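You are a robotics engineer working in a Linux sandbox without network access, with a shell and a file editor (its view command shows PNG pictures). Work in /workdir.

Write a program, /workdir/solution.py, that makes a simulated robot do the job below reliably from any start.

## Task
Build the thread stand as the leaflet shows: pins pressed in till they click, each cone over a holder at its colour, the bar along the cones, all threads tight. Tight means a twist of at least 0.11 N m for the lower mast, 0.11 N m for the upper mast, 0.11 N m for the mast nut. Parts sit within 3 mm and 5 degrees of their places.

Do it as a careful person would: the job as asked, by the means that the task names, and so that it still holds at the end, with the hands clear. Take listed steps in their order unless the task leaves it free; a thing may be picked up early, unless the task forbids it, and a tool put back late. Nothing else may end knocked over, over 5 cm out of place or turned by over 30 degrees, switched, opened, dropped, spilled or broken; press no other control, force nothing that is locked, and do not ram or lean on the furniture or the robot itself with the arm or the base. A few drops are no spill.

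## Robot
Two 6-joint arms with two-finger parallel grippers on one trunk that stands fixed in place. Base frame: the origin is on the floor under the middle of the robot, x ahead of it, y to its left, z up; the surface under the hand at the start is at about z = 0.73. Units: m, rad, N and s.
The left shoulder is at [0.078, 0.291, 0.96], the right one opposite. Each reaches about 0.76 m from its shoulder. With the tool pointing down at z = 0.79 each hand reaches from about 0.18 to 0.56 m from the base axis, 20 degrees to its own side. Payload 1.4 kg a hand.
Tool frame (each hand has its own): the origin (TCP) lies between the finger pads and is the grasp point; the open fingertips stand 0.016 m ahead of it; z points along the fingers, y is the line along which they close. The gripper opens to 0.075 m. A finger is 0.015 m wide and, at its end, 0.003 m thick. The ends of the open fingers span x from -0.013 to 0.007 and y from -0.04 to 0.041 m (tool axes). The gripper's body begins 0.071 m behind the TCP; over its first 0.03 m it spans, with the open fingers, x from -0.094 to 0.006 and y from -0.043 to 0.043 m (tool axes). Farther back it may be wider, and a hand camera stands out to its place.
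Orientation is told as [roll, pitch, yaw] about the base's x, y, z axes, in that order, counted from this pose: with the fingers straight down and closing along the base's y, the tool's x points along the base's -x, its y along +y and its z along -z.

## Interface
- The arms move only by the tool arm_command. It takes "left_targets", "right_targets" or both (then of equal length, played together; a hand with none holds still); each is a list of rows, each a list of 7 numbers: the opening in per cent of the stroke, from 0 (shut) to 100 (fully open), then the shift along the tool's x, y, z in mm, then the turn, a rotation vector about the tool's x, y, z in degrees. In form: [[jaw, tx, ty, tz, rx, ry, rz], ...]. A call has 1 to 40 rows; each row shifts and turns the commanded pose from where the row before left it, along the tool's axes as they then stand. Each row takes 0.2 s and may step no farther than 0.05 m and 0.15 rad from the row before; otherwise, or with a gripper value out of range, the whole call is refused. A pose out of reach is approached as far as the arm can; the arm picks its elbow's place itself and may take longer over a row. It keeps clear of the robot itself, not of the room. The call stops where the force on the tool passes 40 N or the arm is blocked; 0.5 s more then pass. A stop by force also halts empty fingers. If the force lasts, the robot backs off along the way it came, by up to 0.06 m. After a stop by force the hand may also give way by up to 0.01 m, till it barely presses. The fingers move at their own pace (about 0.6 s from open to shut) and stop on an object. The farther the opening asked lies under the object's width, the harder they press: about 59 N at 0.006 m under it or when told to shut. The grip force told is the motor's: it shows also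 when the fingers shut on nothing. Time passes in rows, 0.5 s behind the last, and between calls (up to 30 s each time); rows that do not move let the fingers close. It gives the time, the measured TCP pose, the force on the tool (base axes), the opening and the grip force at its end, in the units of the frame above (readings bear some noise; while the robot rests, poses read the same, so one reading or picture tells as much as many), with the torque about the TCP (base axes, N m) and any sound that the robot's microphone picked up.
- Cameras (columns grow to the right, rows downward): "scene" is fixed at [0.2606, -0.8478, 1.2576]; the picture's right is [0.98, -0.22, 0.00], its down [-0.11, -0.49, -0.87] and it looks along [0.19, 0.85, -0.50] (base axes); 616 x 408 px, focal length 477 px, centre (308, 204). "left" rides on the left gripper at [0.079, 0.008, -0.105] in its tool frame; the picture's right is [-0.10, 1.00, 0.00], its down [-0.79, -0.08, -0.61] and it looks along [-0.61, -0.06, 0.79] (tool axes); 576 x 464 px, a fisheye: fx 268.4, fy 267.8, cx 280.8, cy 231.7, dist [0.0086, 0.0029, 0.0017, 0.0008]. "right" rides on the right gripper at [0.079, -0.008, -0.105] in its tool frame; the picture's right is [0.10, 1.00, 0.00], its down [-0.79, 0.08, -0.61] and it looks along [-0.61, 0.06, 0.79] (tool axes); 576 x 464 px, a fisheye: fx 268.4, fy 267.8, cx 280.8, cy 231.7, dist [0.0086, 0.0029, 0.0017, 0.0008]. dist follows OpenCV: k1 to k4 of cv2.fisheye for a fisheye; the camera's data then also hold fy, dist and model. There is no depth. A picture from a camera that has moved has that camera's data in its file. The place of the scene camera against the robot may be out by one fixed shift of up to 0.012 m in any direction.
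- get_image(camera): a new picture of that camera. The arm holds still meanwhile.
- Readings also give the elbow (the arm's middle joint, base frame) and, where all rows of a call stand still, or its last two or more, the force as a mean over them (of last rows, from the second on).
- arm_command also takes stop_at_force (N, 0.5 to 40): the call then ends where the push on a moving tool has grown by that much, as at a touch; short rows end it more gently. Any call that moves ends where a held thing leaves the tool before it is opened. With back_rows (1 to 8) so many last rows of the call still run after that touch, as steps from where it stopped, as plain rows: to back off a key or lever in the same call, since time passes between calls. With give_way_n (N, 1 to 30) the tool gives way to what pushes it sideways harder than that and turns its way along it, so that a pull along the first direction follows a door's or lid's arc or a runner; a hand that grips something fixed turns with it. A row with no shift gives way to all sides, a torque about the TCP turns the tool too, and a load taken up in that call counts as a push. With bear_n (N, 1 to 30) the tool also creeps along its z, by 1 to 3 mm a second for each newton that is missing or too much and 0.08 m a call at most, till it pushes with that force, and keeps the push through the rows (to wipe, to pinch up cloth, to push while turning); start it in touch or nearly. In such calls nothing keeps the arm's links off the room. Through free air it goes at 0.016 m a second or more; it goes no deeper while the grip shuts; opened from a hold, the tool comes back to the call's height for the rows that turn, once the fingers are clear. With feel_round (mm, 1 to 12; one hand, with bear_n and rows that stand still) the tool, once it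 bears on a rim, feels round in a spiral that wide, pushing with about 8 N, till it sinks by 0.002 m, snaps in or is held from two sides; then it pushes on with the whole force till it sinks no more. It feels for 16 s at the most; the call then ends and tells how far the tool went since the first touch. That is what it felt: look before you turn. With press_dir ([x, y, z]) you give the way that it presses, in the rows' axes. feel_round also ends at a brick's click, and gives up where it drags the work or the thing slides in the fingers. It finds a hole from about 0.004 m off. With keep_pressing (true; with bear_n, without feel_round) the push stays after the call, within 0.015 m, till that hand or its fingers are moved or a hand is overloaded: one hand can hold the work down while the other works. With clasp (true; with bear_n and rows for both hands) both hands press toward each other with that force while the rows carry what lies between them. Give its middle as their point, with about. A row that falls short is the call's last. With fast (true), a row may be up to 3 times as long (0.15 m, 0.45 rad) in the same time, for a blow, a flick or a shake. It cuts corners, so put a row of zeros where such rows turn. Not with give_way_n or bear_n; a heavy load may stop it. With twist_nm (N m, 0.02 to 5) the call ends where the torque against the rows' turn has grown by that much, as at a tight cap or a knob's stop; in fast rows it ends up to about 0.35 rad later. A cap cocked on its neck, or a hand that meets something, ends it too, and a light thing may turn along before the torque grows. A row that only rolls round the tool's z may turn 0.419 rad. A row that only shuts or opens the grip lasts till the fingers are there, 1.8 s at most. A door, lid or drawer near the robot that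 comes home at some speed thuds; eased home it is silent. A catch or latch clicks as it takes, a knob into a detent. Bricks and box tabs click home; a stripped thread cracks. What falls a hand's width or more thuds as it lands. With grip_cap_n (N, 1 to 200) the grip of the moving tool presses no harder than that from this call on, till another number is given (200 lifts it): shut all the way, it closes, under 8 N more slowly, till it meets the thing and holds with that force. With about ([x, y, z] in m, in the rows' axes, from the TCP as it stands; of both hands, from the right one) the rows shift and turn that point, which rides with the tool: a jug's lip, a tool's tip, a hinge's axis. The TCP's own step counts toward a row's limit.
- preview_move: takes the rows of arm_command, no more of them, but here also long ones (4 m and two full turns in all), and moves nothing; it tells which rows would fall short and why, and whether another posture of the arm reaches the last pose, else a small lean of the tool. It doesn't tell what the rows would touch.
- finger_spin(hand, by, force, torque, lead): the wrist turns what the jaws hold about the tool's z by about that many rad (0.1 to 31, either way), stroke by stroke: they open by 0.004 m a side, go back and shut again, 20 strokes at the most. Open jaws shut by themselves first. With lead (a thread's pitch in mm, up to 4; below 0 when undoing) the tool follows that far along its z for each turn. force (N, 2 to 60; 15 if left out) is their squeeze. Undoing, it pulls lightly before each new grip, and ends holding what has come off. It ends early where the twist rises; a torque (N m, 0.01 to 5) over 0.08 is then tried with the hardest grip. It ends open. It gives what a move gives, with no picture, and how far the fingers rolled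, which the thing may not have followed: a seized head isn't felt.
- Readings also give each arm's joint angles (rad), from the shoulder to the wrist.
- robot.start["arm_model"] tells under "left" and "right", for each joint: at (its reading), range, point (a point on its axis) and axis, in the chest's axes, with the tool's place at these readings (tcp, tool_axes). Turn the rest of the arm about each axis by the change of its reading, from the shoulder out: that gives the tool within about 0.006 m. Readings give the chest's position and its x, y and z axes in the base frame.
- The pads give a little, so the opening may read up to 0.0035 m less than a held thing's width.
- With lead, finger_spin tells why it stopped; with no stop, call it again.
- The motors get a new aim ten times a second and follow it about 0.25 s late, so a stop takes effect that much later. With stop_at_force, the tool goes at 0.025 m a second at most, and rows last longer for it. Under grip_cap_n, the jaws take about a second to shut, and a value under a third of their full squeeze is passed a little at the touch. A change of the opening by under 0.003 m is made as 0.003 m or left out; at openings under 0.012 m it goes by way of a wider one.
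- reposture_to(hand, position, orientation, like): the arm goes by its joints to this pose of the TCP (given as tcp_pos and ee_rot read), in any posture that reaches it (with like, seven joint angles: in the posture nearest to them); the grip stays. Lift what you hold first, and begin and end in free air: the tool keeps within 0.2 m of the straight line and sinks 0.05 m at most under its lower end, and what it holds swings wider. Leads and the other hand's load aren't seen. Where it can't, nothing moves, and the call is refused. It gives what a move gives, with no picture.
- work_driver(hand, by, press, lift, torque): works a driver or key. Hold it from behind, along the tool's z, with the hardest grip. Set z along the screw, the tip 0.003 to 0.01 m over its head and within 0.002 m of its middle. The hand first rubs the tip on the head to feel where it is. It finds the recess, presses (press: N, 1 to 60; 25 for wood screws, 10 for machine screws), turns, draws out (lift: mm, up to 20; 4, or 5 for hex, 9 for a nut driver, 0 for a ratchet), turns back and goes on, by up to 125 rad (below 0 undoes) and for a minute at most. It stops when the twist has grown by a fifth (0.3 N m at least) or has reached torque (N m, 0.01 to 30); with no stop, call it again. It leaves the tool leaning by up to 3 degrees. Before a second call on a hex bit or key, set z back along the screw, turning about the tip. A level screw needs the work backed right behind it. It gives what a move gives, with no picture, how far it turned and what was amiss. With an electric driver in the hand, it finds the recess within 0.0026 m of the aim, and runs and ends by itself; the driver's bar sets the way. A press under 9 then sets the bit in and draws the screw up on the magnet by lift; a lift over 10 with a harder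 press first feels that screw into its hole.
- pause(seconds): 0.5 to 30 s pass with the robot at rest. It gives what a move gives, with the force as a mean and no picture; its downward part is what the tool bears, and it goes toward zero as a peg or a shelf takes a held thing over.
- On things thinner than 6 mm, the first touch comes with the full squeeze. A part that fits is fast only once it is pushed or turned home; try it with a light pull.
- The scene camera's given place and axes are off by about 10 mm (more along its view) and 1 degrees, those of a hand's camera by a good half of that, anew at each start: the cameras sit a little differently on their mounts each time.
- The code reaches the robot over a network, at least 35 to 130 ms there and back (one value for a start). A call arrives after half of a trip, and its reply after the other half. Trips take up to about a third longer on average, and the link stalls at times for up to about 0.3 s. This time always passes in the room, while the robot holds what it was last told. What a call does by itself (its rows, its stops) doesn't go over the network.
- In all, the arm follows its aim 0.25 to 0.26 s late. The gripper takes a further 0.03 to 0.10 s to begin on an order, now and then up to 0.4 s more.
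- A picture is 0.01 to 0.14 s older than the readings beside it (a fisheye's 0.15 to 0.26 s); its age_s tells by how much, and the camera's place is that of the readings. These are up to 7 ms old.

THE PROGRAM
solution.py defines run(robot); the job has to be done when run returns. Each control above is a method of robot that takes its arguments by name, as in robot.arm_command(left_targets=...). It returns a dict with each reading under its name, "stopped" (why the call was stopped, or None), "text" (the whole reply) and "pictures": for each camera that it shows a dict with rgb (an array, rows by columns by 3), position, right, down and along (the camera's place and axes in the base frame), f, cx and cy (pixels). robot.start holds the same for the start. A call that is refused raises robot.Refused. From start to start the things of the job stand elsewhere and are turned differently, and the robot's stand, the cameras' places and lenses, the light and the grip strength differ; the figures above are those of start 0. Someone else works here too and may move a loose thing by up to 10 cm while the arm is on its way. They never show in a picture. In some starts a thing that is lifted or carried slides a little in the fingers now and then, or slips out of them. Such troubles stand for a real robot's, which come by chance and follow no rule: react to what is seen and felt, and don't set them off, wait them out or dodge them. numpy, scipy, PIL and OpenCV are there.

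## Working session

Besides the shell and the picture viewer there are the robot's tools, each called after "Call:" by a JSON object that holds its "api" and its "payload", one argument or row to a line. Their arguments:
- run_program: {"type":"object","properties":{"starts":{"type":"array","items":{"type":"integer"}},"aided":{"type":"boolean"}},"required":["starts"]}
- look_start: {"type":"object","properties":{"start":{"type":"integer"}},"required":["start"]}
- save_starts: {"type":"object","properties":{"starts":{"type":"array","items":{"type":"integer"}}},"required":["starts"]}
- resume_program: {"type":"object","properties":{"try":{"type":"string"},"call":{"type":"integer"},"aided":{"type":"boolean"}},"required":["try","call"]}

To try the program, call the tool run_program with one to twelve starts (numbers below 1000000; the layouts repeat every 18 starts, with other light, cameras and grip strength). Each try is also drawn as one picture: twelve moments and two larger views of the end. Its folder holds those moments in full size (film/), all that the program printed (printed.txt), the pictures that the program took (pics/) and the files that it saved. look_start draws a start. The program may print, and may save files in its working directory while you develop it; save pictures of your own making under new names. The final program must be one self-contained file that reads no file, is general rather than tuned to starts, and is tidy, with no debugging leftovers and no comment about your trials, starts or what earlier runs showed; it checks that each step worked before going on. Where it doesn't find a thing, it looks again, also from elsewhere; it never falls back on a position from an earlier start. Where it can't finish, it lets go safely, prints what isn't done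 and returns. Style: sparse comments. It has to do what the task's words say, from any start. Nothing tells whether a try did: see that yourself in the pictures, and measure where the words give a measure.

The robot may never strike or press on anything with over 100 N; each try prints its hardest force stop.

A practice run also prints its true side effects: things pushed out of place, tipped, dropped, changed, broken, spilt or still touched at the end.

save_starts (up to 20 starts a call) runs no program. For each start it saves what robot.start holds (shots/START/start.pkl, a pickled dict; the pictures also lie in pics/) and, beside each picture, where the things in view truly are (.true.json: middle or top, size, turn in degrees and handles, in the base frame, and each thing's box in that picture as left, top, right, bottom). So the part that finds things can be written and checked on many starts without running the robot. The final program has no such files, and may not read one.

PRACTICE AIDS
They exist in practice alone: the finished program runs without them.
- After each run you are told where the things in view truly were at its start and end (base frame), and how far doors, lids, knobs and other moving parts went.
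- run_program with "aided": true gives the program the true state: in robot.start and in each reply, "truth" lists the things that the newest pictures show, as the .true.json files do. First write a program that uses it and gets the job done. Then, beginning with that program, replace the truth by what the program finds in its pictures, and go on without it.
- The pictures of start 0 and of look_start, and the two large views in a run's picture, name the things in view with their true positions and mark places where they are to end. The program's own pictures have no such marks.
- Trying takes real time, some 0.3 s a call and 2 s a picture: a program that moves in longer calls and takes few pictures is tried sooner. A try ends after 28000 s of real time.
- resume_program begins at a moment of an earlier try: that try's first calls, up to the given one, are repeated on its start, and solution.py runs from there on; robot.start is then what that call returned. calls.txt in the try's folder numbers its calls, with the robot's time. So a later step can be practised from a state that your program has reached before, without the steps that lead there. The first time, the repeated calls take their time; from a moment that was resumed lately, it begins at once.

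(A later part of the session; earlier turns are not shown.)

```bash
cd /workdir && cat src/10_geometry.py src/20_shapes.py
```

```text
"""Builds the thread stand: pins, masts, holders, cones, guide bar and nut."""
import contextlib
import itertools
import math
from collections import namedtuple

import cv2
import numpy as np
from numpy.linalg import norm
from scipy.linalg import block_diag
from scipy.sparse.csgraph import dijkstra
from scipy.spatial.transform import Rotation as Rot

TABLE = 0.73
DOWN = np.diag([-1.0, 1.0, -1.0])
UP = np.array([0.0, 0.0, 1.0])
LEVEL = np.array([1.0, 1.0, 0.0])
DEG = math.pi / 180


class Trouble(Exception):
    """A step did not work."""


# ---------------------------------------------------------------- geometry

def unit(v):
    return np.asarray(v, float) / max(norm(v), 1e-12)


def wrap(angle, period=2 * math.pi):
    return (angle + period / 2) % period - period / 2


def rotv(v):
    return cv2.Rodrigues(np.asarray(v, float))[0]


def pose(R=np.eye(3), p=(0, 0, 0)):
    T = np.eye(4)
    T[:3, :3], T[:3, 3] = R, p
    return T


def shift(x, y, z):
    return pose(p=(x, y, z))


def flat(x, y, yaw=0.0, z=TABLE):
    return pose(rotv([0, 0, yaw]), (x, y, z))


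def raised(T, dz):
    return shift(0, 0, dz) @ T


def inv(T):
    return pose(T[:3, :3].T, -T[:3, :3].T @ T[:3, 3])


def tf(T, X):
    return np.asarray(X) @ T[:3, :3].T + T[:3, 3]


def twist(x):
    return pose(rotv(x[3:]), x[:3])


def untwist(T):
    return np.r_[T[:3, 3], Rot.from_matrix(T[:3, :3]).as_rotvec()]


def skew(p):
    return np.array([[0, -p[2], p[1]], [p[2], 0, -p[0]], [-p[1], p[0], 0]])


def adjoint(T):
    R = T[:3, :3]
    return np.block([[R, skew(T[:3, 3]) @ R], [np.zeros((3, 3)), R]])


def yaw_of(T):
    return math.atan2(T[1, 0], T[0, 0])


def lean_of(T):
    return math.acos(np.clip(T[2, 2], -1, 1))


def spread(*sigmas):
    return np.diag(np.square(sigmas))


def level_spread(T, slack, height, lean, turn):
    """The covariance of a pose that is free mainly along the table, in its own axes."""
    A = np.kron(np.eye(2), T[:3, :3].T)
    return A @ spread(slack, slack, height, lean, lean, turn) @ A.T


def rested(T, like):
    """The pose T at the height and lean of another."""
    turn = yaw_of(T @ inv(like))
    return pose(rotv([0, 0, turn]) @ like[:3, :3], (T[0, 3], T[1, 3], like[2, 3]))


def tool_pose(p, heading, tilt):
    """The fingers point down, lean by tilt towards heading, and close level."""
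    return pose(rotv([0, 0, heading]) @ rotv([0, -tilt, 0]) @ DOWN, p)


class Kinematics:
    """One arm's joints as the robot's model gives them."""

    def __init__(self, model, chest):
        pick = [0, 1, 3, 4, 5, 6]
        self.q0, self.limit = np.array(model["at"])[pick], np.array(model["range"])[pick]
        self.point = np.array(model["point"])[pick] + chest
        self.axis = np.array([unit(a) for a in np.array(model["axis"])[pick]])
        self.skews = np.array([skew(a) for a in self.axis])
        self.tool = pose(Rot.from_matrix(np.array(model["tool_axes"]).T).as_matrix(), model["tcp"] + chest)
        self.ref = np.array([0, 0, 1, 1, 1, 0]) * math.pi / 2
        T, P, A = self.chain(self.ref)
        self.foot = P[0]
        self.shoulder = np.array([P[1, 0] - P[0, 0], P[1, 2]])
        self.upper, self.fore = (P[2] - P[1])[[0, 2]], (P[3] - P[2])[[0, 2]]
        self.drop = P[3, 2] - P[4, 2]
        self.wrist = tf(inv(T), [P[5, 0], P[5, 1], P[4, 2]])
        self.sign = np.sign([A[0, 2], A[1, 1], A[2, 1], A[3, 1], A[4, 0], -A[5, 2]])

    def chain(self, q):
        """Tool pose, joint points and joint axes, for one posture or many."""
        angle = (np.asarray(q) - self.q0)[..., None, None]
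        R = np.eye(3) + np.sin(angle) * self.skews + (1 - np.cos(angle)) * (self.skews @ self.skews)
        links = np.zeros(R.shape[:-2] + (4, 4))
        links[..., :3, :3], links[..., 3, 3] = R, 1
        links[..., :3, 3] = self.point - (R @ self.point[..., None])[..., 0]
        for j in range(1, 6):
            links[..., j, :, :] = links[..., j - 1, :, :] @ links[..., j, :, :]
        R = links[..., :3, :3]
        points = (R @ self.point[..., None])[..., 0] + links[..., :3, 3]
        return links[..., 5, :, :] @ self.tool, points, (R @ self.axis[..., None])[..., 0]

    def fk(self, q):
        return self.chain(q)[0]

    def ik(self, T, margin=0.0):
        w = tf(T, self.wrist)
        az = math.atan2(w[1] - self.foot[1], w[0] - self.foot[0])
        R = rotv([0, 0, -az]) @ T[:3, :3]
        pitch = math.atan2(-R[0, 2], -R[2, 2])
        R = rotv([0, -pitch, 0]) @ R
        side, roll = math.atan2(R[1, 2], -R[2, 2]), math.atan2(R[0, 1], -R[0, 0])
        span = np.array([math.hypot(*(w - self.foot)[:2]) + self.drop * math.sin(pitch),
                         w[2] + self.drop * math.cos(pitch)]) - self.shoulder
        a, b, c = math.hypot(*self.upper), math.hypot(*self.fore), math.hypot(*span)
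        if not 0.1 < c < (a + b) * math.cos(2 * margin):
            return None
        lean = math.atan2(*span)
        up = lean - math.acos((a * a + c * c - b * b) / (2 * a * c)) - math.atan2(*self.upper)
        fore = lean + math.acos((b * b + c * c - a * a) / (2 * b * c)) - math.atan2(*self.fore)
        q = self.ref + self.sign * [az, up, fore - up, pitch - fore, side, roll]
        return q if np.all((q > self.limit[:, 0] + margin) & (q < self.limit[:, 1] - margin)) else None


# ---------------------------------------------------------------- the parts
# An edge sample is a row: point, tangent, and the colour step from the right to the left of the tangent
# as a camera sees it (zero where it may be any step).

DARK, LIGHT, ANY = (-1, -1, -1), (1, 1, 1), (0, 0, 0)
COLOURS = ("brown", "blue", "black", "red")
LABEL_STEP = {"brown": (0.1, -0.5, -0.8), "blue": (-0.7, -0.1, 0.7), "black": DARK, "red": (0.3, -0.7, -0.65)}
PLATE, BOSS, MAST_JOINT, MAST_TOP, AXIS_Y = 0.019, 0.027, 0.137, 0.227, 0.007
STATIONS = (-0.145, -0.065, 0.065, 0.145)


def line(a, b, pitch, step=ANY):
    a, b = np.array(a, float), np.array(b, float)
    n = max(2, int(norm(b - a) / pitch))
    return np.c_[a + (np.arange(n)[:, None] + 0.5) / n * (b - a), np.tile(np.r_[unit(b - a), step], (n, 1))]


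def ring(centre, r, n, step=ANY):
    a = (np.arange(n) + 0.5) * 2 * math.pi / n
    out = np.c_[np.cos(a), np.sin(a), 0 * a]
    return np.c_[centre + r * out, np.cross(UP, out), np.tile(step, (n, 1))]


def corners(x0, x1, y0, y1, z):
    return np.array([(x0, y0, z), (x1, y0, z), (x1, y1, z), (x0, y1, z)])


class Lathe:
    """A turned part, given by its outline as (radius, height) in mm, and the bore in its top."""

    def __init__(self, outline, step=ANY, bore=0.0, rims=()):
        self.outline, self.step, self.bore, self.rims = np.array(outline) / 1000, step, bore / 1000, rims
        self.radius, self.height = self.outline.max(0)
        spans = [(a, b) for a, b in zip(self.outline, self.outline[1:]) if b[1] - a[1] > 0.002]
        self.solids, self.slices, balls = [], [], []
        for a, b in spans:
            cuts = np.linspace(a, b, int((b[1] - a[1]) / 0.03) + 2)
            for lo, hi in zip(cuts, cuts[1:]):
                self.solids.append((0, 0, 0, 0, max(lo[0], hi[0]), lo[1], hi[1]))
                self.slices.append(np.vstack([ring((0, 0, z), r, 12)[:, :3] for r, z in (lo, hi)]))
            for r, z in np.linspace(a, b, int((b[1] - a[1]) / 0.012) + 2):
                rim = ring((0, 0, z), r - 0.004, 8)[:, :3] if r > 0.005 else [(0, 0, z)]
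                balls += [(*p[:2], np.clip(z, 0.004, self.height - 0.004), 0.004) for p in rim]
        self.balls, self.core = np.array(balls), np.outer([0.3, 0.45, 0.6], self.height * UP)

    def radius_at(self, z):
        return float(np.interp(z, self.outline[:, 1], self.outline[:, 0]))

    def hides(self, X, eye):
        along = np.geomspace(0.0015, 0.12, 20)[:, None, None]
        P = X + along * (eye - X) / norm(eye - X, axis=1, keepdims=True)
        r = np.interp(P[..., 2], self.outline[:, 1], self.outline[:, 0], left=0, right=0)
        return (np.hypot(P[..., 0], P[..., 1]) < r - 0.0002).any(0)

    def edges(self, eye):
        rho, phi = math.hypot(eye[0], eye[1]), math.atan2(eye[1], eye[0])
        found = []
        for (r0, z0), (r1, z1) in zip(self.outline, self.outline[1:]):
            if z1 - z0 < 0.004:
                continue
            c = (r0 + (r1 - r0) / (z1 - z0) * (eye[2] - z0)) / max(rho, 1e-6)
            for side in (1, -1) if abs(c) < 0.98 else ():
                a = phi + side * math.acos(c)
                ends = [(r * math.cos(a), r * math.sin(a), z) for r, z in ((r0, z0), (r1, z1))]
                found.append(line(*ends[::side], 0.003, self.step))
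        for r, z in np.array(self.rims).reshape(-1, 2) / 1000:
            found.append(ring((0, 0, z), r, int(np.clip(r * 2000, 12, 36))))
        if self.bore and eye[2] > self.height + 0.1 * rho:
            found.append(ring((0, 0, self.height), self.bore, 16, DARK))
        E = np.vstack(found)
        return E[~self.hides(E[:, :3], eye)]


class Block:
    """A box that stands on its frame's origin."""

    def __init__(self, length, width, low, high):
        self.x, self.y, self.low, self.height = length / 2, width / 2, low, high
        self.radius = math.hypot(self.x, self.y)
        self.solids = [(0, 0, self.x, self.y, 0, 0, high)]
        cuts = np.linspace(-self.x, self.x, int(length / 0.04) + 2)
        self.slices = [np.vstack([corners(a, b, -self.y, self.y, z) for z in (low, high)])
                       for a, b in zip(cuts, cuts[1:])]
        r, self.core = high / 2, np.array([(share * self.x, 0, 0.7 * high) for share in (-0.7, -0.1, 0.1, 0.7)])
        self.balls = np.array([(x, y, r, r) for x in np.linspace(r - self.x, self.x - r, int(length / 0.015))
                               for y in (r - self.y, self.y - r)])

    def sides(self, eye):
        """The four top edges, and whether the side face under each is in view."""
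        top = corners(-self.x, self.x, -self.y, self.y, self.height)
        seen = (eye[1] < -self.y, eye[0] > self.x, eye[1] > self.y, eye[0] < -self.x)
        return zip(top, np.roll(top, -1, 0), seen)


class Tinted(Block):
    """A yellow or wooden block, with holes along its top."""

    def __init__(self, length, width, height, holes=()):
        super().__init__(length, width, 0, height)
        self.holes = holes

    def edges(self, eye):
        step, found = (0.5, 0.2, -0.8), []
        for a, b, seen in self.sides(eye):
            if eye[2] > self.height:
                found.append(line(a, b, 0.006, LIGHT if seen else step))
            elif seen:
                found.append(line(b, a, 0.006, step))
            if seen:
                found.append(line(a * (1, 1, 0), b * (1, 1, 0), 0.006, step))
        if eye[2] > self.height + 0.02:
            found += [ring((x, 0, self.height), r, 10, DARK) for x, r in self.holes]
        return np.vstack(found)


class Base(Block):
    def __init__(self):
        super().__init__(0.39, 0.11, 0.004, PLATE)
        self.solids += [(0, AXIS_Y, 0, 0, 0.013, 0, BOSS), (0, AXIS_Y, 0, 0, 0.004, 0, BOSS + 0.012)]
        self.order, self.filled = None, set()

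    def edges(self, eye):
        found = [line(a, b, 0.007, LIGHT if seen else DARK) for a, b, seen in self.sides(eye)]
        for k, x in enumerate(STATIONS):
            if k not in self.filled:
                found.append(ring((x, AXIS_Y, PLATE), 0.004, 12, DARK))
            label = corners(x - 0.025, x + 0.025, -0.051, -0.033, PLATE)
            step = LABEL_STEP[self.order[k]] if self.order else ANY
            found += [line(a, b, 0.004, step) for a, b in zip(label, np.roll(label, -1, 0))]
        return np.vstack(found)


PIN = Lathe([(3.2, 0), (3.9, 0.8), (3.9, 79.2), (3.2, 80)], rims=[(3.6, 0.4), (3.6, 79.6)])
LOWER = Lathe([(8.6, 0), (8.6, 110), (4, 110.1), (4, 122)], rims=[(8.6, 0), (8.4, 110), (3.7, 122)])
UPPER = Lathe([(8.6, 0), (8.6, 90), (4, 90.1), (4, 116)], rims=[(8.6, 0), (8.4, 90), (3.7, 116)])
HOLDER = Lathe([(22, 0), (21.5, 8), (15.5, 37)], LIGHT, bore=4.6, rims=[(22, 0), (15.5, 37)])
CONE = Lathe([(26, 0), (26, 8), (28.8, 9), (20.5, 93), (12.7, 99), (12, 110)], bore=9.5,
             rims=[(26, 0), (28.8, 9), (20.5, 93), (12.7, 99), (12, 110)])
NUT = Lathe([(13.7, 0), (13.7, 22)], DARK, rims=[(13.7, 0), (13.5, 22)])
BAR = Tinted(0.316, 0.018, 0.012, [(0, 0.0045)] + [(x, 0.0028) for x in STATIONS])
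PIN_RACK = Tinted(0.18, 0.044, 0.028)
MAST_RACK = Tinted(0.11, 0.05, 0.014)

FAST = (PIN, LOWER, UPPER)
THREADED = {LOWER: 0.004, UPPER: 0.004, NUT: 0.008}
PITCH, TWIST = 0.00125, 0.28

# How a part is held: the grasp's height and its way back from the middle, the opening to come with, the width held.
Hold = namedtuple("Hold", "height back gape across")
HOLDS = {PIN: Hold(0.056, 0, 0.026, 0.008), LOWER: Hold(0.082, 0, 0.04, 0.018), UPPER: Hold(0.064, 0, 0.04, 0.018),
         HOLDER: Hold(0.022, 0, 0.066, 0.041), CONE: Hold(0.074, 0, 0.074, 0.047), NUT: Hold(0.0185, 0, 0.05, 0.028),
         BAR: Hold(0.0195, 0.04, 0.042, 0.018)}

# Where parts go, in the leaflet's order: the foot's place in the base's frame, the height at which the part
# meets its mate, and the play there.
Seat = namedtuple("Seat", "x z entry play")
SEATS = {PIN: [Seat(x, PLATE - 0.012, PLATE, 0.0016) for x in STATIONS],
         LOWER: [Seat(0, BOSS, BOSS + 0.012, 0.0022)],
         UPPER: [Seat(0, MAST_JOINT, MAST_JOINT + 0.012, 0.0022)],
         HOLDER: [Seat(x, PLATE, PLATE + 0.068, 0.0018) for x in STATIONS],
         CONE: [Seat(x, PLATE, PLATE + 0.068, 0.006) for x in STATIONS],
         BAR: [Seat(0, MAST_TOP, MAST_TOP + 0.026, 0.0014)],
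         NUT: [Seat(0, MAST_TOP + 0.012, MAST_TOP + 0.026, 0.0022)]}

# What is on the table: name, shape, paint, number.
Kind = namedtuple("Kind", "name shape paint count")
KINDS = {kind.name: kind for kind in [
    *(Kind(f"{colour} thread cone", CONE, colour, 1) for colour in COLOURS),
    Kind("thread guide bar", BAR, "yellow", 1), Kind("pin block", PIN_RACK, "wood", 1),
    Kind("peg board", MAST_RACK, "wood", 1), Kind("lower mast", LOWER, "dark", 1),
    Kind("upper mast", UPPER, "steel", 1), Kind("spool pin", PIN, "steel", 4),
    Kind("cone holder", HOLDER, "cream", 4), Kind("mast nut", NUT, "dark", 1)]}
MAST_SLOTS = ("peg board", (-0.03, 0.03), 0.016)
SLOTS = {PIN: ("pin block", (-0.066, -0.022, 0.022, 0.066), 0.006), LOWER: MAST_SLOTS, UPPER: MAST_SLOTS}


class Thing:
    """Something at the pose T; seat is its pose in the base's frame once it is part of the stand."""

    def __init__(self, name, shape, T, seat=None):
        self.name, self.shape, self.T, self.seat, self.slot = name, shape, T, seat, None

    @property
    def p(self):
        return self.T[:3, 3]


class Solids:
    """Distances from points to a set of things."""

    def __init__(self, things):
        rows = [(inv(t.T), s) for t in things for s in t.shape.solids]
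        self.frames = np.array([T[:3] for T, _ in rows])
        self.size = np.array([s for _, s in rows], float)

    def distance(self, X):
        P = (X @ self.frames[:, :, :3].reshape(-1, 3).T).reshape(X.shape[:-1] + (-1, 3)) + self.frames[:, :, 3]
        cx, cy, hx, hy, r, z0, z1 = self.size.T
        dx, dy = np.abs(P[..., 0] - cx) - hx, np.abs(P[..., 1] - cy) - hy
        side = np.hypot(np.maximum(dx, 0), np.maximum(dy, 0)) + np.minimum(np.maximum(dx, dy), 0) - r
        cap = np.maximum(z0 - P[..., 2], P[..., 2] - z1)
        return (np.hypot(np.maximum(side, 0), np.maximum(cap, 0)) + np.minimum(np.maximum(side, cap), 0)).min(-1)


# The finger in slices from its tip back: z, front x, back x, thickness.
FINGER = np.array([(16, 7, 2, 2.5), (8, 7, -7, 4.5), (0, 7, -13, 6), (-10, 7, -20, 8), (-25, 7, -33, 14),
                   (-40, 7, -52, 21), (-52, 7, -94, 25), (-71, 7, -94, 25)]) / 1000


def finger_slices(width):
    cuts = [[corners(back, front, side * width / 2, side * (width / 2 + thick), z)
             for z, front, back, thick in FINGER] for side in (1, -1)]
    body = [np.vstack([corners(-0.094, 0.008, y, y + 0.03, z) for z in (-0.062, -0.13)])
            for y in (-0.06, -0.03, 0, 0.03)]
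    return [np.vstack(pair) for side in cuts for pair in zip(side, side[1:])] + body


def hand_balls(width, camera):
    fingers = [(3, 13.5, 2.5), (3, 7, 3), (-4, 6, 3), (3, -2, 4), (-9, -3, 4), (1, -14, 5), (-16, -14, 5),
               (-1, -28, 8), (-26, -28, 8), (-5, -45, 12), (-27, -45, 12), (-50, -49, 12),
               (-6, -63, 13), (-32, -63, 13), (-57, -63, 13), (-82, -63, 13)]
    balls = [(x, side * (width * 500 + r), z, r) for x, z, r in fingers for side in (1, -1)]
    balls += [(x, y, -87, 17) for x in (-9, -44, -79) for y in (-30, 0, 30)]
    balls += [(-44, 0, -125, 42), (-44, 0, -165, 45), (20, 0, -122, 12), (50, 0, -118, 12)]
    return np.vstack([np.array(balls) / 1000, np.r_[tf(camera, (0, 0, -0.01)), 0.022]])
```

```bash
cd /workdir && cat src/30_vision.py src/35_finding.py
```

```text
# ---------------------------------------------------------------- seeing

class View:
    """A hand camera's picture; T is where the camera is held to be."""

    def __init__(self, picture):
        self.rgb = picture["rgb"]
        self.f, self.c = np.array([picture["f"], picture["fy"]]), np.array([picture["cx"], picture["cy"]])
        self.k = picture["dist"]
        axes = np.array([picture["right"], picture["down"], picture["along"]]).T
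        self.T = pose(Rot.from_matrix(axes).as_matrix(), picture["position"])
        rows, cols = np.indices(self.rgb.shape[:2])
        self.inside = np.hypot(cols - self.c[0], rows - self.c[1]) < 280
        self.inside[:3] = self.inside[-3:] = self.inside[:, :3] = self.inside[:, -3:] = False
        gain = 170 / max(np.percentile(self.rgb[self.inside], 90), 30)
        self.img = cv2.GaussianBlur(self.rgb.astype(np.float32) * np.float32(gain), (0, 0), 0.6)
        self.covers, self.slopes, self.tinted = [], {}, None

    def pixels(self, X):
        r = np.hypot(X[..., 0], X[..., 1]) + 1e-12
        t = np.arctan2(r, X[..., 2])
        bent = t * (1 + np.polyval(np.r_[self.k[::-1], 0], np.minimum(t * t, 2.0)))
        return X[..., :2] * (bent / r)[..., None] * self.f + self.c

    def project(self, X):
        return self.pixels(tf(inv(self.T), X))

    def rays(self, uv):
        m = (np.asarray(uv, float) - self.c) / self.f
        bent = t = norm(m, axis=-1, keepdims=True) + 1e-12
        for _ in range(4):
            t = bent / (1 + np.polyval(np.r_[self.k[::-1], 0], t * t))
        return np.concatenate([m / bent * np.sin(t), np.cos(t)], -1) @ self.T[:3, :3].T

    @staticmethod
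    def sample(image, uv, how=cv2.INTER_LINEAR):
        grid = uv.astype(np.float32).reshape(-1, uv.shape[-2], 2)
        return cv2.remap(image, grid, None, how).reshape(uv.shape[:-1] + image.shape[2:])

    def cover(self, owner, T, slices):
        """Notes what a thing hides of the picture."""
        for X in slices:
            X = tf(inv(self.T) @ T, X)
            uv = self.pixels(X)
            if X[:, 2].min() > -0.02 and np.ptp(uv, axis=0).max() < 500:
                hull = cv2.convexHull(np.round(uv).astype(np.int32))
                self.covers.append((norm(X.mean(0)) if owner != "hand" else norm(X, axis=1).min(), owner, hull))
        self.covers.sort(key=lambda c: -c[0])

    def depth(self, but=()):
        out = np.full(self.inside.shape, 9.0, np.float32)
        for distance, owner, hull in self.covers:
            if owner not in but:
                cv2.fillConvexPoly(out, hull, distance)
        return np.where(self.inside, cv2.erode(out, np.ones((5, 5), np.uint8)), 0).astype(np.float32)

    def tints(self):
        """Each pixel's colour against that of the bare table."""
        if self.tinted is None:
            L = np.log(self.img + 4)
            F = np.dstack([L.mean(-1), L[..., 0] - L[..., 2], L[..., 1] - (L[..., 0] + L[..., 2]) / 2])
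            uv = np.moveaxis(np.indices(F.shape[:2])[::-1], 0, -1)
            place = (uv - self.c) / 280
            basis = np.dstack([np.ones(F.shape[:2]), place, (place ** 2).sum(-1)])
            rays = self.rays(uv[::4, ::4])
            X = self.T[:3, 3] + rays * (self.T[2, 3] - TABLE) / np.maximum(-rays[..., 2:], 1e-3)
            bare = (np.abs(X[..., 0] - 0.5) < 0.17) & (np.abs(X[..., 1]) < 0.46) & (self.depth()[::4, ::4] > 1)
            A, S = basis[::4, ::4][bare], F[::4, ::4][bare]
            model = np.zeros((4, 3))
            model[0] = np.median(S if len(S) > 50 else F[self.inside], 0)
            for width in (3, 2, 1.5, 1) if len(S) > 50 else ():
                w = A / (1 + np.square((S - A @ model) / (0.1, 0.03, 0.02) / width).sum(1, keepdims=True)) ** 2
                model = np.linalg.solve(w.T @ A + np.diag([0, 2, 2, 2]), w.T @ S)
            self.tinted = (F - basis @ model).astype(np.float32)
        return self.tinted

    def forget(self):
        self.slopes, self.tinted = {}, None

    def slope(self, blur):
        if blur not in self.slopes:
            soft = cv2.GaussianBlur(self.img, (0, 0), blur)
            self.slopes[blur] = [cv2.Sobel(soft, cv2.CV_32F, *d, ksize=1) * (0.6 + 0.7 * blur)
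                                 for d in ((1, 0), (0, 1))]
        return self.slopes[blur]


class Sight:
    """A shape's edges as one view should show them; the shape lies at offset in the frame T."""

    def __init__(self, view, depth, shape, T, offset=np.eye(4)):
        self.view = view
        C = inv(view.T) @ T
        E = shape.edges(inv(C @ offset)[:3, 3])
        E = np.c_[tf(offset, E[:, :3]), E[:, 3:6] @ offset[:3, :3].T, E[:, 6:]]
        X = tf(C, E[:, :3])
        uv = view.pixels(X)
        free = view.sample(depth, uv, cv2.INTER_NEAREST) > norm(X, axis=1)
        self.share = free.mean()
        self.E, X, self.uv = E[free], X[free], uv[free]
        tangent = view.pixels(X + 1e-4 * self.E[:, 3:6] @ C[:3, :3].T) - self.uv
        self.tangent = tangent / (norm(tangent, axis=1, keepdims=True) + 1e-12)
        self.normal = self.tangent[:, ::-1] * (1, -1)
        D = np.stack([(view.pixels(X + 1e-5 * C[:3, k]) - self.uv) / 1e-5 for k in range(3)], -1)
        self.flow = np.concatenate([D, np.cross(self.E[:, None, :3], D)], -1)
        self.J = np.einsum("nk,nkj->nj", self.normal, self.flow)
        self.upright = np.abs(self.E[:, 5]) > 0.5
        self.signed = self.E[:, 6:].any(1)
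        self.step = (self.E[:, 6:] / (norm(self.E[:, 6:], axis=1, keepdims=True) + 1e-9)).astype(np.float32)

    def strength(self, G):
        return np.where(self.signed, np.maximum((G * self.step).sum(-1), 0), norm(G, axis=-1))

    def scores(self, moves, blur):
        """How well the picture bears out each small move of the shape."""
        uv = self.uv + (moves @ self.flow.reshape(-1, 6).T).reshape(len(moves), -1, 2)
        gx, gy = (self.view.sample(g, uv) for g in self.view.slope(blur))
        n = self.normal.astype(np.float32)
        across = self.strength(gx * n[:, :1] + gy * n[:, 1:])
        along = norm(gx * n[:, 1:] - gy * n[:, :1], axis=-1)
        s = np.maximum(across - 0.7 * along, 0)
        return (s / (s + 12)).sum(1)

    def offsets(self, reach):
        """The way to the likeliest edge along each normal, in pixels, and its weight."""
        s = np.arange(-reach - 1, reach + 1.01, 0.5)
        P = sum(self.view.sample(self.view.img, self.uv + s[:, None, None] * self.normal + k * self.tangent)
                for k in (-1, 0, 1)) / 3
        S, s = self.strength(P[2:] - P[:-2]), s[1:-1]
        peaks = np.where((S[1:-1] >= S[:-2]) & (S[1:-1] > S[2:]), S[1:-1], 0)
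        k = (np.minimum(peaks, 30) * np.exp(-0.5 * (s[1:-1, None] / (0.6 * reach)) ** 2)).argmax(0) + 1
        i = np.arange(len(k))
        a, b, c = S[k - 1, i], S[k, i], S[k + 1, i]
        return s[k] + 0.25 * np.clip((a - c) / (a - 2 * b + c - 1e-9), -1, 1), np.clip((peaks[k - 1, i] - 3) / 9, 0, 1)


class Fit:
    """The pose of joined things that best explains some views, from a guess T (covariance in its own axes)."""

    def __init__(self, views, things, T, cov, search=True):
        self.pieces = [(v, v.depth([t]), t.shape, inv(things[0].T) @ t.T) for v in views for t in things]
        self.guess, self.prior = T, np.linalg.inv(cov)
        self.merit, self.T, self.info, self.score, self.count, self.share = -np.inf, T, np.zeros((6, 6)), 0.0, 0, 0.0
        starts = self.search(cov) if search else [T]
        results = [self.refine(start) for start in starts]
        if results:
            self.merit, self.T, self.info, self.score, self.count, self.share = max(results, key=lambda r: r[0])

    def sights(self, T):
        sights = [Sight(view, depth, shape, T, offset) for view, depth, shape, offset in self.pieces]
        return [s for s in sights if len(s.E) > 5]

    def search(self, cov):
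        rng = np.random.default_rng(0)
        sights = self.sights(self.guess)
        if not sights:
            return []
        root = np.linalg.cholesky(cov)
        flow = np.vstack([s.J for s in sights]) @ root
        size, axes = np.linalg.eigh(flow.T @ flow / len(flow))
        size = np.sqrt(np.maximum(size, 1e-9))
        draws = rng.normal(size=(int(np.clip(150 * np.prod(np.maximum(size / 1.5, 1)), 200, 2500)), 6)) * 1.2
        grain = float(np.clip(np.prod(np.maximum(4 * size, 1.5)) ** (1 / 6) / 2, 1, 3))
        for blur in (round(grain), 1, 1):
            value = sum(s.scores(draws @ axes.T @ root.T, blur) for s in sights) - 0.5 * (draws ** 2).sum(1)
            best = []
            for k in np.argsort(-value)[:200]:
                if all(norm((draws[k] - other) * size) > 2.0 for other in best):
                    best.append(draws[k])
                if len(best) == 5:
                    break
            jitter = rng.normal(size=(60, 6)) * np.minimum(0.8 * blur / size, 0.5) * (np.arange(60) > 0)[:, None]
            draws = np.vstack([b + jitter for b in best])
        return [self.guess @ twist(root @ axes @ b) for b in best[:3]]

    def refine(self, T):
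        """Least squares on the edges; a seventh unknown is how much blur swells the upright outlines."""
        info, score, count, share, merit = np.zeros((7, 7)), 0.0, 0, 0.0, -np.inf
        prior = block_diag(self.prior, 0.4 ** -2)
        for reach in (4, 3, 2, 2):
            sights = self.sights(T)
            if not sights:
                break
            J = np.vstack([np.c_[s.J, s.upright] for s in sights])
            offset, weight = np.hstack([s.offsets(reach) for s in sights])
            off, move, sigma = np.r_[untwist(inv(self.guess) @ T), 0], np.zeros(7), 0.25 * reach
            for _ in range(4):
                w = weight / (1 + ((offset - J @ move) / sigma) ** 2) ** 2 / (2 * sigma) ** 2
                info = J.T @ (w[:, None] * J)
                move = np.linalg.solve(info + prior, J.T @ (w * offset) - prior @ off)
            T = T @ twist(move[:6])
            hits = (weight * np.exp(-0.5 * ((offset - J @ move) / 0.7) ** 2)).sum()
            score, count, share = hits / len(J), len(J), max(s.share for s in sights)
            merit = hits - 0.3 * count - 0.5 * (off + move) @ prior @ (off + move)
        return merit, T, info[:6, :6], score, count, share

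    @property
    def cov(self):
        return np.linalg.inv(self.info + self.prior)


def camera_doubt(view, T, metres, radians):
    """What the doubt about a camera's pose means for a thing at T, in that thing's axes."""
    A = adjoint(inv(T) @ view.T)
    return A @ spread(*[metres] * 3, *[radians] * 3) @ A.T


def fingertips(views):
    """The two open fingertips in a camera's picture, from pictures with changing backgrounds."""
    grey = np.percentile([v.img.mean(-1) for v in views], 75, axis=0).astype(np.float32)
    cx, cy = views[0].c.astype(int)
    dark = np.percentile(grey[cy + 40:cy + 90, cx - 130:cx + 130], 15)
    light = np.percentile(grey[cy - 100:cy - 70, cx - 100:cx + 100], 40)
    fine = cv2.resize(grey, None, fx=4, fy=4, interpolation=cv2.INTER_CUBIC)
    tips = []
    for x0, x1 in ((cx - 125, cx), (cx + 10, cx + 135)):
        window = fine[4 * (cy - 70):4 * (cy + 30), 4 * x0:4 * x1]
        level = (dark + light) / 2
        for _ in range(2):
            _, parts = cv2.connectedComponents((window < level).astype(np.uint8))
            rows, cols = np.nonzero(parts == np.bincount(np.r_[0, parts[-1][parts[-1] > 0]]).argmax())
            top, middle = rows.min(), cols[rows < rows.min() + 12].mean()
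            level = (dark + np.median(window[max(top - 24, 0):top + 1, max(int(middle) - 20, 0):int(middle) + 20])) / 2
        tips.append((x0 + (middle - 1.5) / 4, cy - 70 + (top - 2) / 4))
    return np.array(tips)




# ---------------------------------------------------------------- finding things
# A paint is a tint against the bare table (lightness, red over blue, green over both, as logarithms) and its scatter.

PAINTS = {"table": ((0, 0, 0), (0.1, 0.02, 0.012)), "plate": ((-0.47, -0.07, 0.02), (0.12, 0.025, 0.015)),
          "cream": ((0.15, 0.09, 0.005), (0.2, 0.022, 0.015)), "wood": ((-0.5, 0.46, 0.07), (0.25, 0.06, 0.02)),
          "yellow": ((-0.3, 1.25, 0.42), (0.3, 0.3, 0.12)), "steel": ((-0.32, 0.02, 0.005), (0.1, 0.03, 0.015)),
          "dark": ((-1.2, 0.015, 0), (0.28, 0.04, 0.025)), "black": ((-1.85, -0.02, 0), (0.3, 0.07, 0.04)),
          "brown": ((-1.5, 0.6, -0.01), (0.3, 0.1, 0.04)), "blue": ((-1.0, -0.62, 0.01), (0.35, 0.1, 0.04)),
          "red": ((-1.5, 1.04, -0.57), (0.35, 0.15, 0.08))}
CELL = 0.004
CELLS = np.moveaxis(np.mgrid[0.12:0.82:CELL, -0.68:0.68:CELL], 0, -1)


def likeness(tints, paint):
    mean, scatter = np.float32(PAINTS[paint])
    return 1 / (1 + (np.square((tints - mean) / scatter).sum(-1) / 8) ** 2)


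def evidence(views, X, paint, against="table", but=()):
    """For points: 1 where all views show this paint there, -1 where they show the other. Also how many views told."""
    total, count = np.zeros(X.shape[:-1]), np.zeros(X.shape[:-1])
    for view in views:
        uv = view.project(X)
        free = view.sample(view.depth(but), uv, cv2.INTER_NEAREST) > norm(X - view.T[:3, 3], axis=-1)
        tints = view.sample(view.tints(), uv)
        total += free * (likeness(tints, paint) - (likeness(tints, against) if against else 0))
        count += free
    return total / (count + 0.5), count


def cells_at(z):
    return np.dstack([CELLS, np.full(CELLS.shape[:2], TABLE + z)])


def bare_table(views):
    """How surely each cell was seen to be bare table."""
    bare = [evidence([view], cells_at(0), "table", None)[0] for view in views]
    return np.float32(np.minimum(np.sum(bare, 0), 1))


def sweep(views, bare, paint, outline, z, yaws=(0.0,), allowed=True):
    """Places on the table where a flat cut through a thing, at the height z, would explain the colours seen."""
    seen = evidence(views, cells_at(z), paint)[0].astype(np.float32)
    filled, half = np.maximum(seen, 0) ** 2, int(norm(outline, axis=1).max() / CELL) + 10
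    near = np.moveaxis(np.mgrid[-half:half + 1, -half:half + 1], 0, -1) * CELL
    sides = np.roll(outline, -1, 0) - outline
    normals = sides[:, ::-1] * (1, -1) / norm(sides, axis=1, keepdims=True)

    def outside(P):
        return (P @ normals.T - (outline * normals).sum(1)).max(-1)

    def mean(image, mask):
        return cv2.filter2D(image, -1, np.float32(mask / mask.sum()), borderType=cv2.BORDER_CONSTANT)

    scores = []
    for yaw in yaws:
        gap = outside(near @ rotv([0, 0, yaw])[:2, :2])
        score = mean(seen, gap < max(-0.002, gap.min() + 0.0025)) - 1.5 * mean(filled, (gap > 0.005) & (gap < 0.016))
        scores.append(score * np.minimum(2.5 * mean(bare, (gap > 0.008) & (gap < 0.035)), 1))
    best, turn = np.where(allowed, np.max(scores, 0), -1), np.argmax(scores, 0)
    while best.max() > 0.15:
        cell = np.unravel_index(best.argmax(), best.shape)
        p, yaw = CELLS[cell], yaws[turn[cell]]
        for _ in range(2):
            own = outside((CELLS - p) @ rotv([0, 0, yaw])[:2, :2]) < 0.006
            weight = filled[own] + 1e-9
            p = np.average(CELLS[own], 0, weight)
            (xx, xy), (_, yy) = np.cov(CELLS[own].T, aweights=weight)
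            yaw += wrap(math.atan2(2 * xy, xx - yy) / 2 - yaw, math.pi) * (len(yaws) > 1)
        yield float(best[cell]), flat(*p, yaw)
        best[outside((CELLS - CELLS[cell]) @ rotv([0, 0, yaw])[:2, :2]) < 0.02] = -1


def standing(views, bare, shape, paint, allowed=True, foot=0.0):
    if isinstance(shape, Lathe):
        z, yaws = 0.45 * shape.height, (0.0,)
        outline = ring((0, 0, 0), shape.radius_at(z), 12)
    else:
        z, yaws = shape.height - 0.004 * (paint != "plate"), np.arange(45) * 4 * DEG
        outline = corners(-shape.x, shape.x, -shape.y, shape.y, 0)
    for score, T in sweep(views, bare, paint, outline[:, :2], foot + z, yaws, allowed):
        yield score, raised(T, foot)


def confirm(views, thing, slack):
    """Fits a thing's edges in the views that show most of it. Gives the mean score and the pose."""
    sizes = [(len(s.E) * s.share / norm(v.T[:3, 3] - thing.p), k) for k, v in enumerate(views)
             for s in [Sight(v, v.depth([thing]), thing.shape, thing.T)] if s.share > 0.4]
    best = [views[k] for _, k in sorted(sizes, reverse=True)[:3]]
    if not best:
        return 0.0, thing.T
    turn = slack / max(norm(thing.shape.balls[:, :3] @ thing.T[:2, :3].T, axis=1).max(), 0.05)
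    T = Fit(best, [thing], thing.T, level_spread(thing.T, slack, 0.0005, 0.002, turn)).T
    cov = level_spread(T, 0.001, 0.0005, 0.002, 0.005)
    return float(np.mean([Fit([v], [thing], T, cov + camera_doubt(v, T, 0.001, 0.002), False).score for v in best])), T


def label_order(sightings):
    """The colours of the base's labels, from views of it and its pose in each."""
    cost = np.zeros((4, 4))
    for view, T in sightings:
        depth = view.depth()
        for k, x in enumerate(STATIONS):
            X = tf(T, np.mgrid[x - 0.022:x + 0.0221:0.002, -0.048:-0.0359:0.002, PLATE:1].reshape(3, -1).T)
            uv = view.project(X)
            if np.all(view.sample(depth, uv, cv2.INTER_NEAREST) > norm(X - view.T[:3, 3], axis=1) - 0.04):
                tints = view.sample(view.tints(), uv)
                hue = tints[tints[:, 0] < np.median(tints[:, 0])].mean(0)[1:]
                cost[k] += [norm((hue - 0.7 * np.array(PAINTS[c][0][1:])) * (1, 2)) for c in COLOURS]
        view.forget()
    return tuple(COLOURS[c] for c in min(itertools.permutations(range(4)), key=lambda order: cost[range(4), order].sum()))
```

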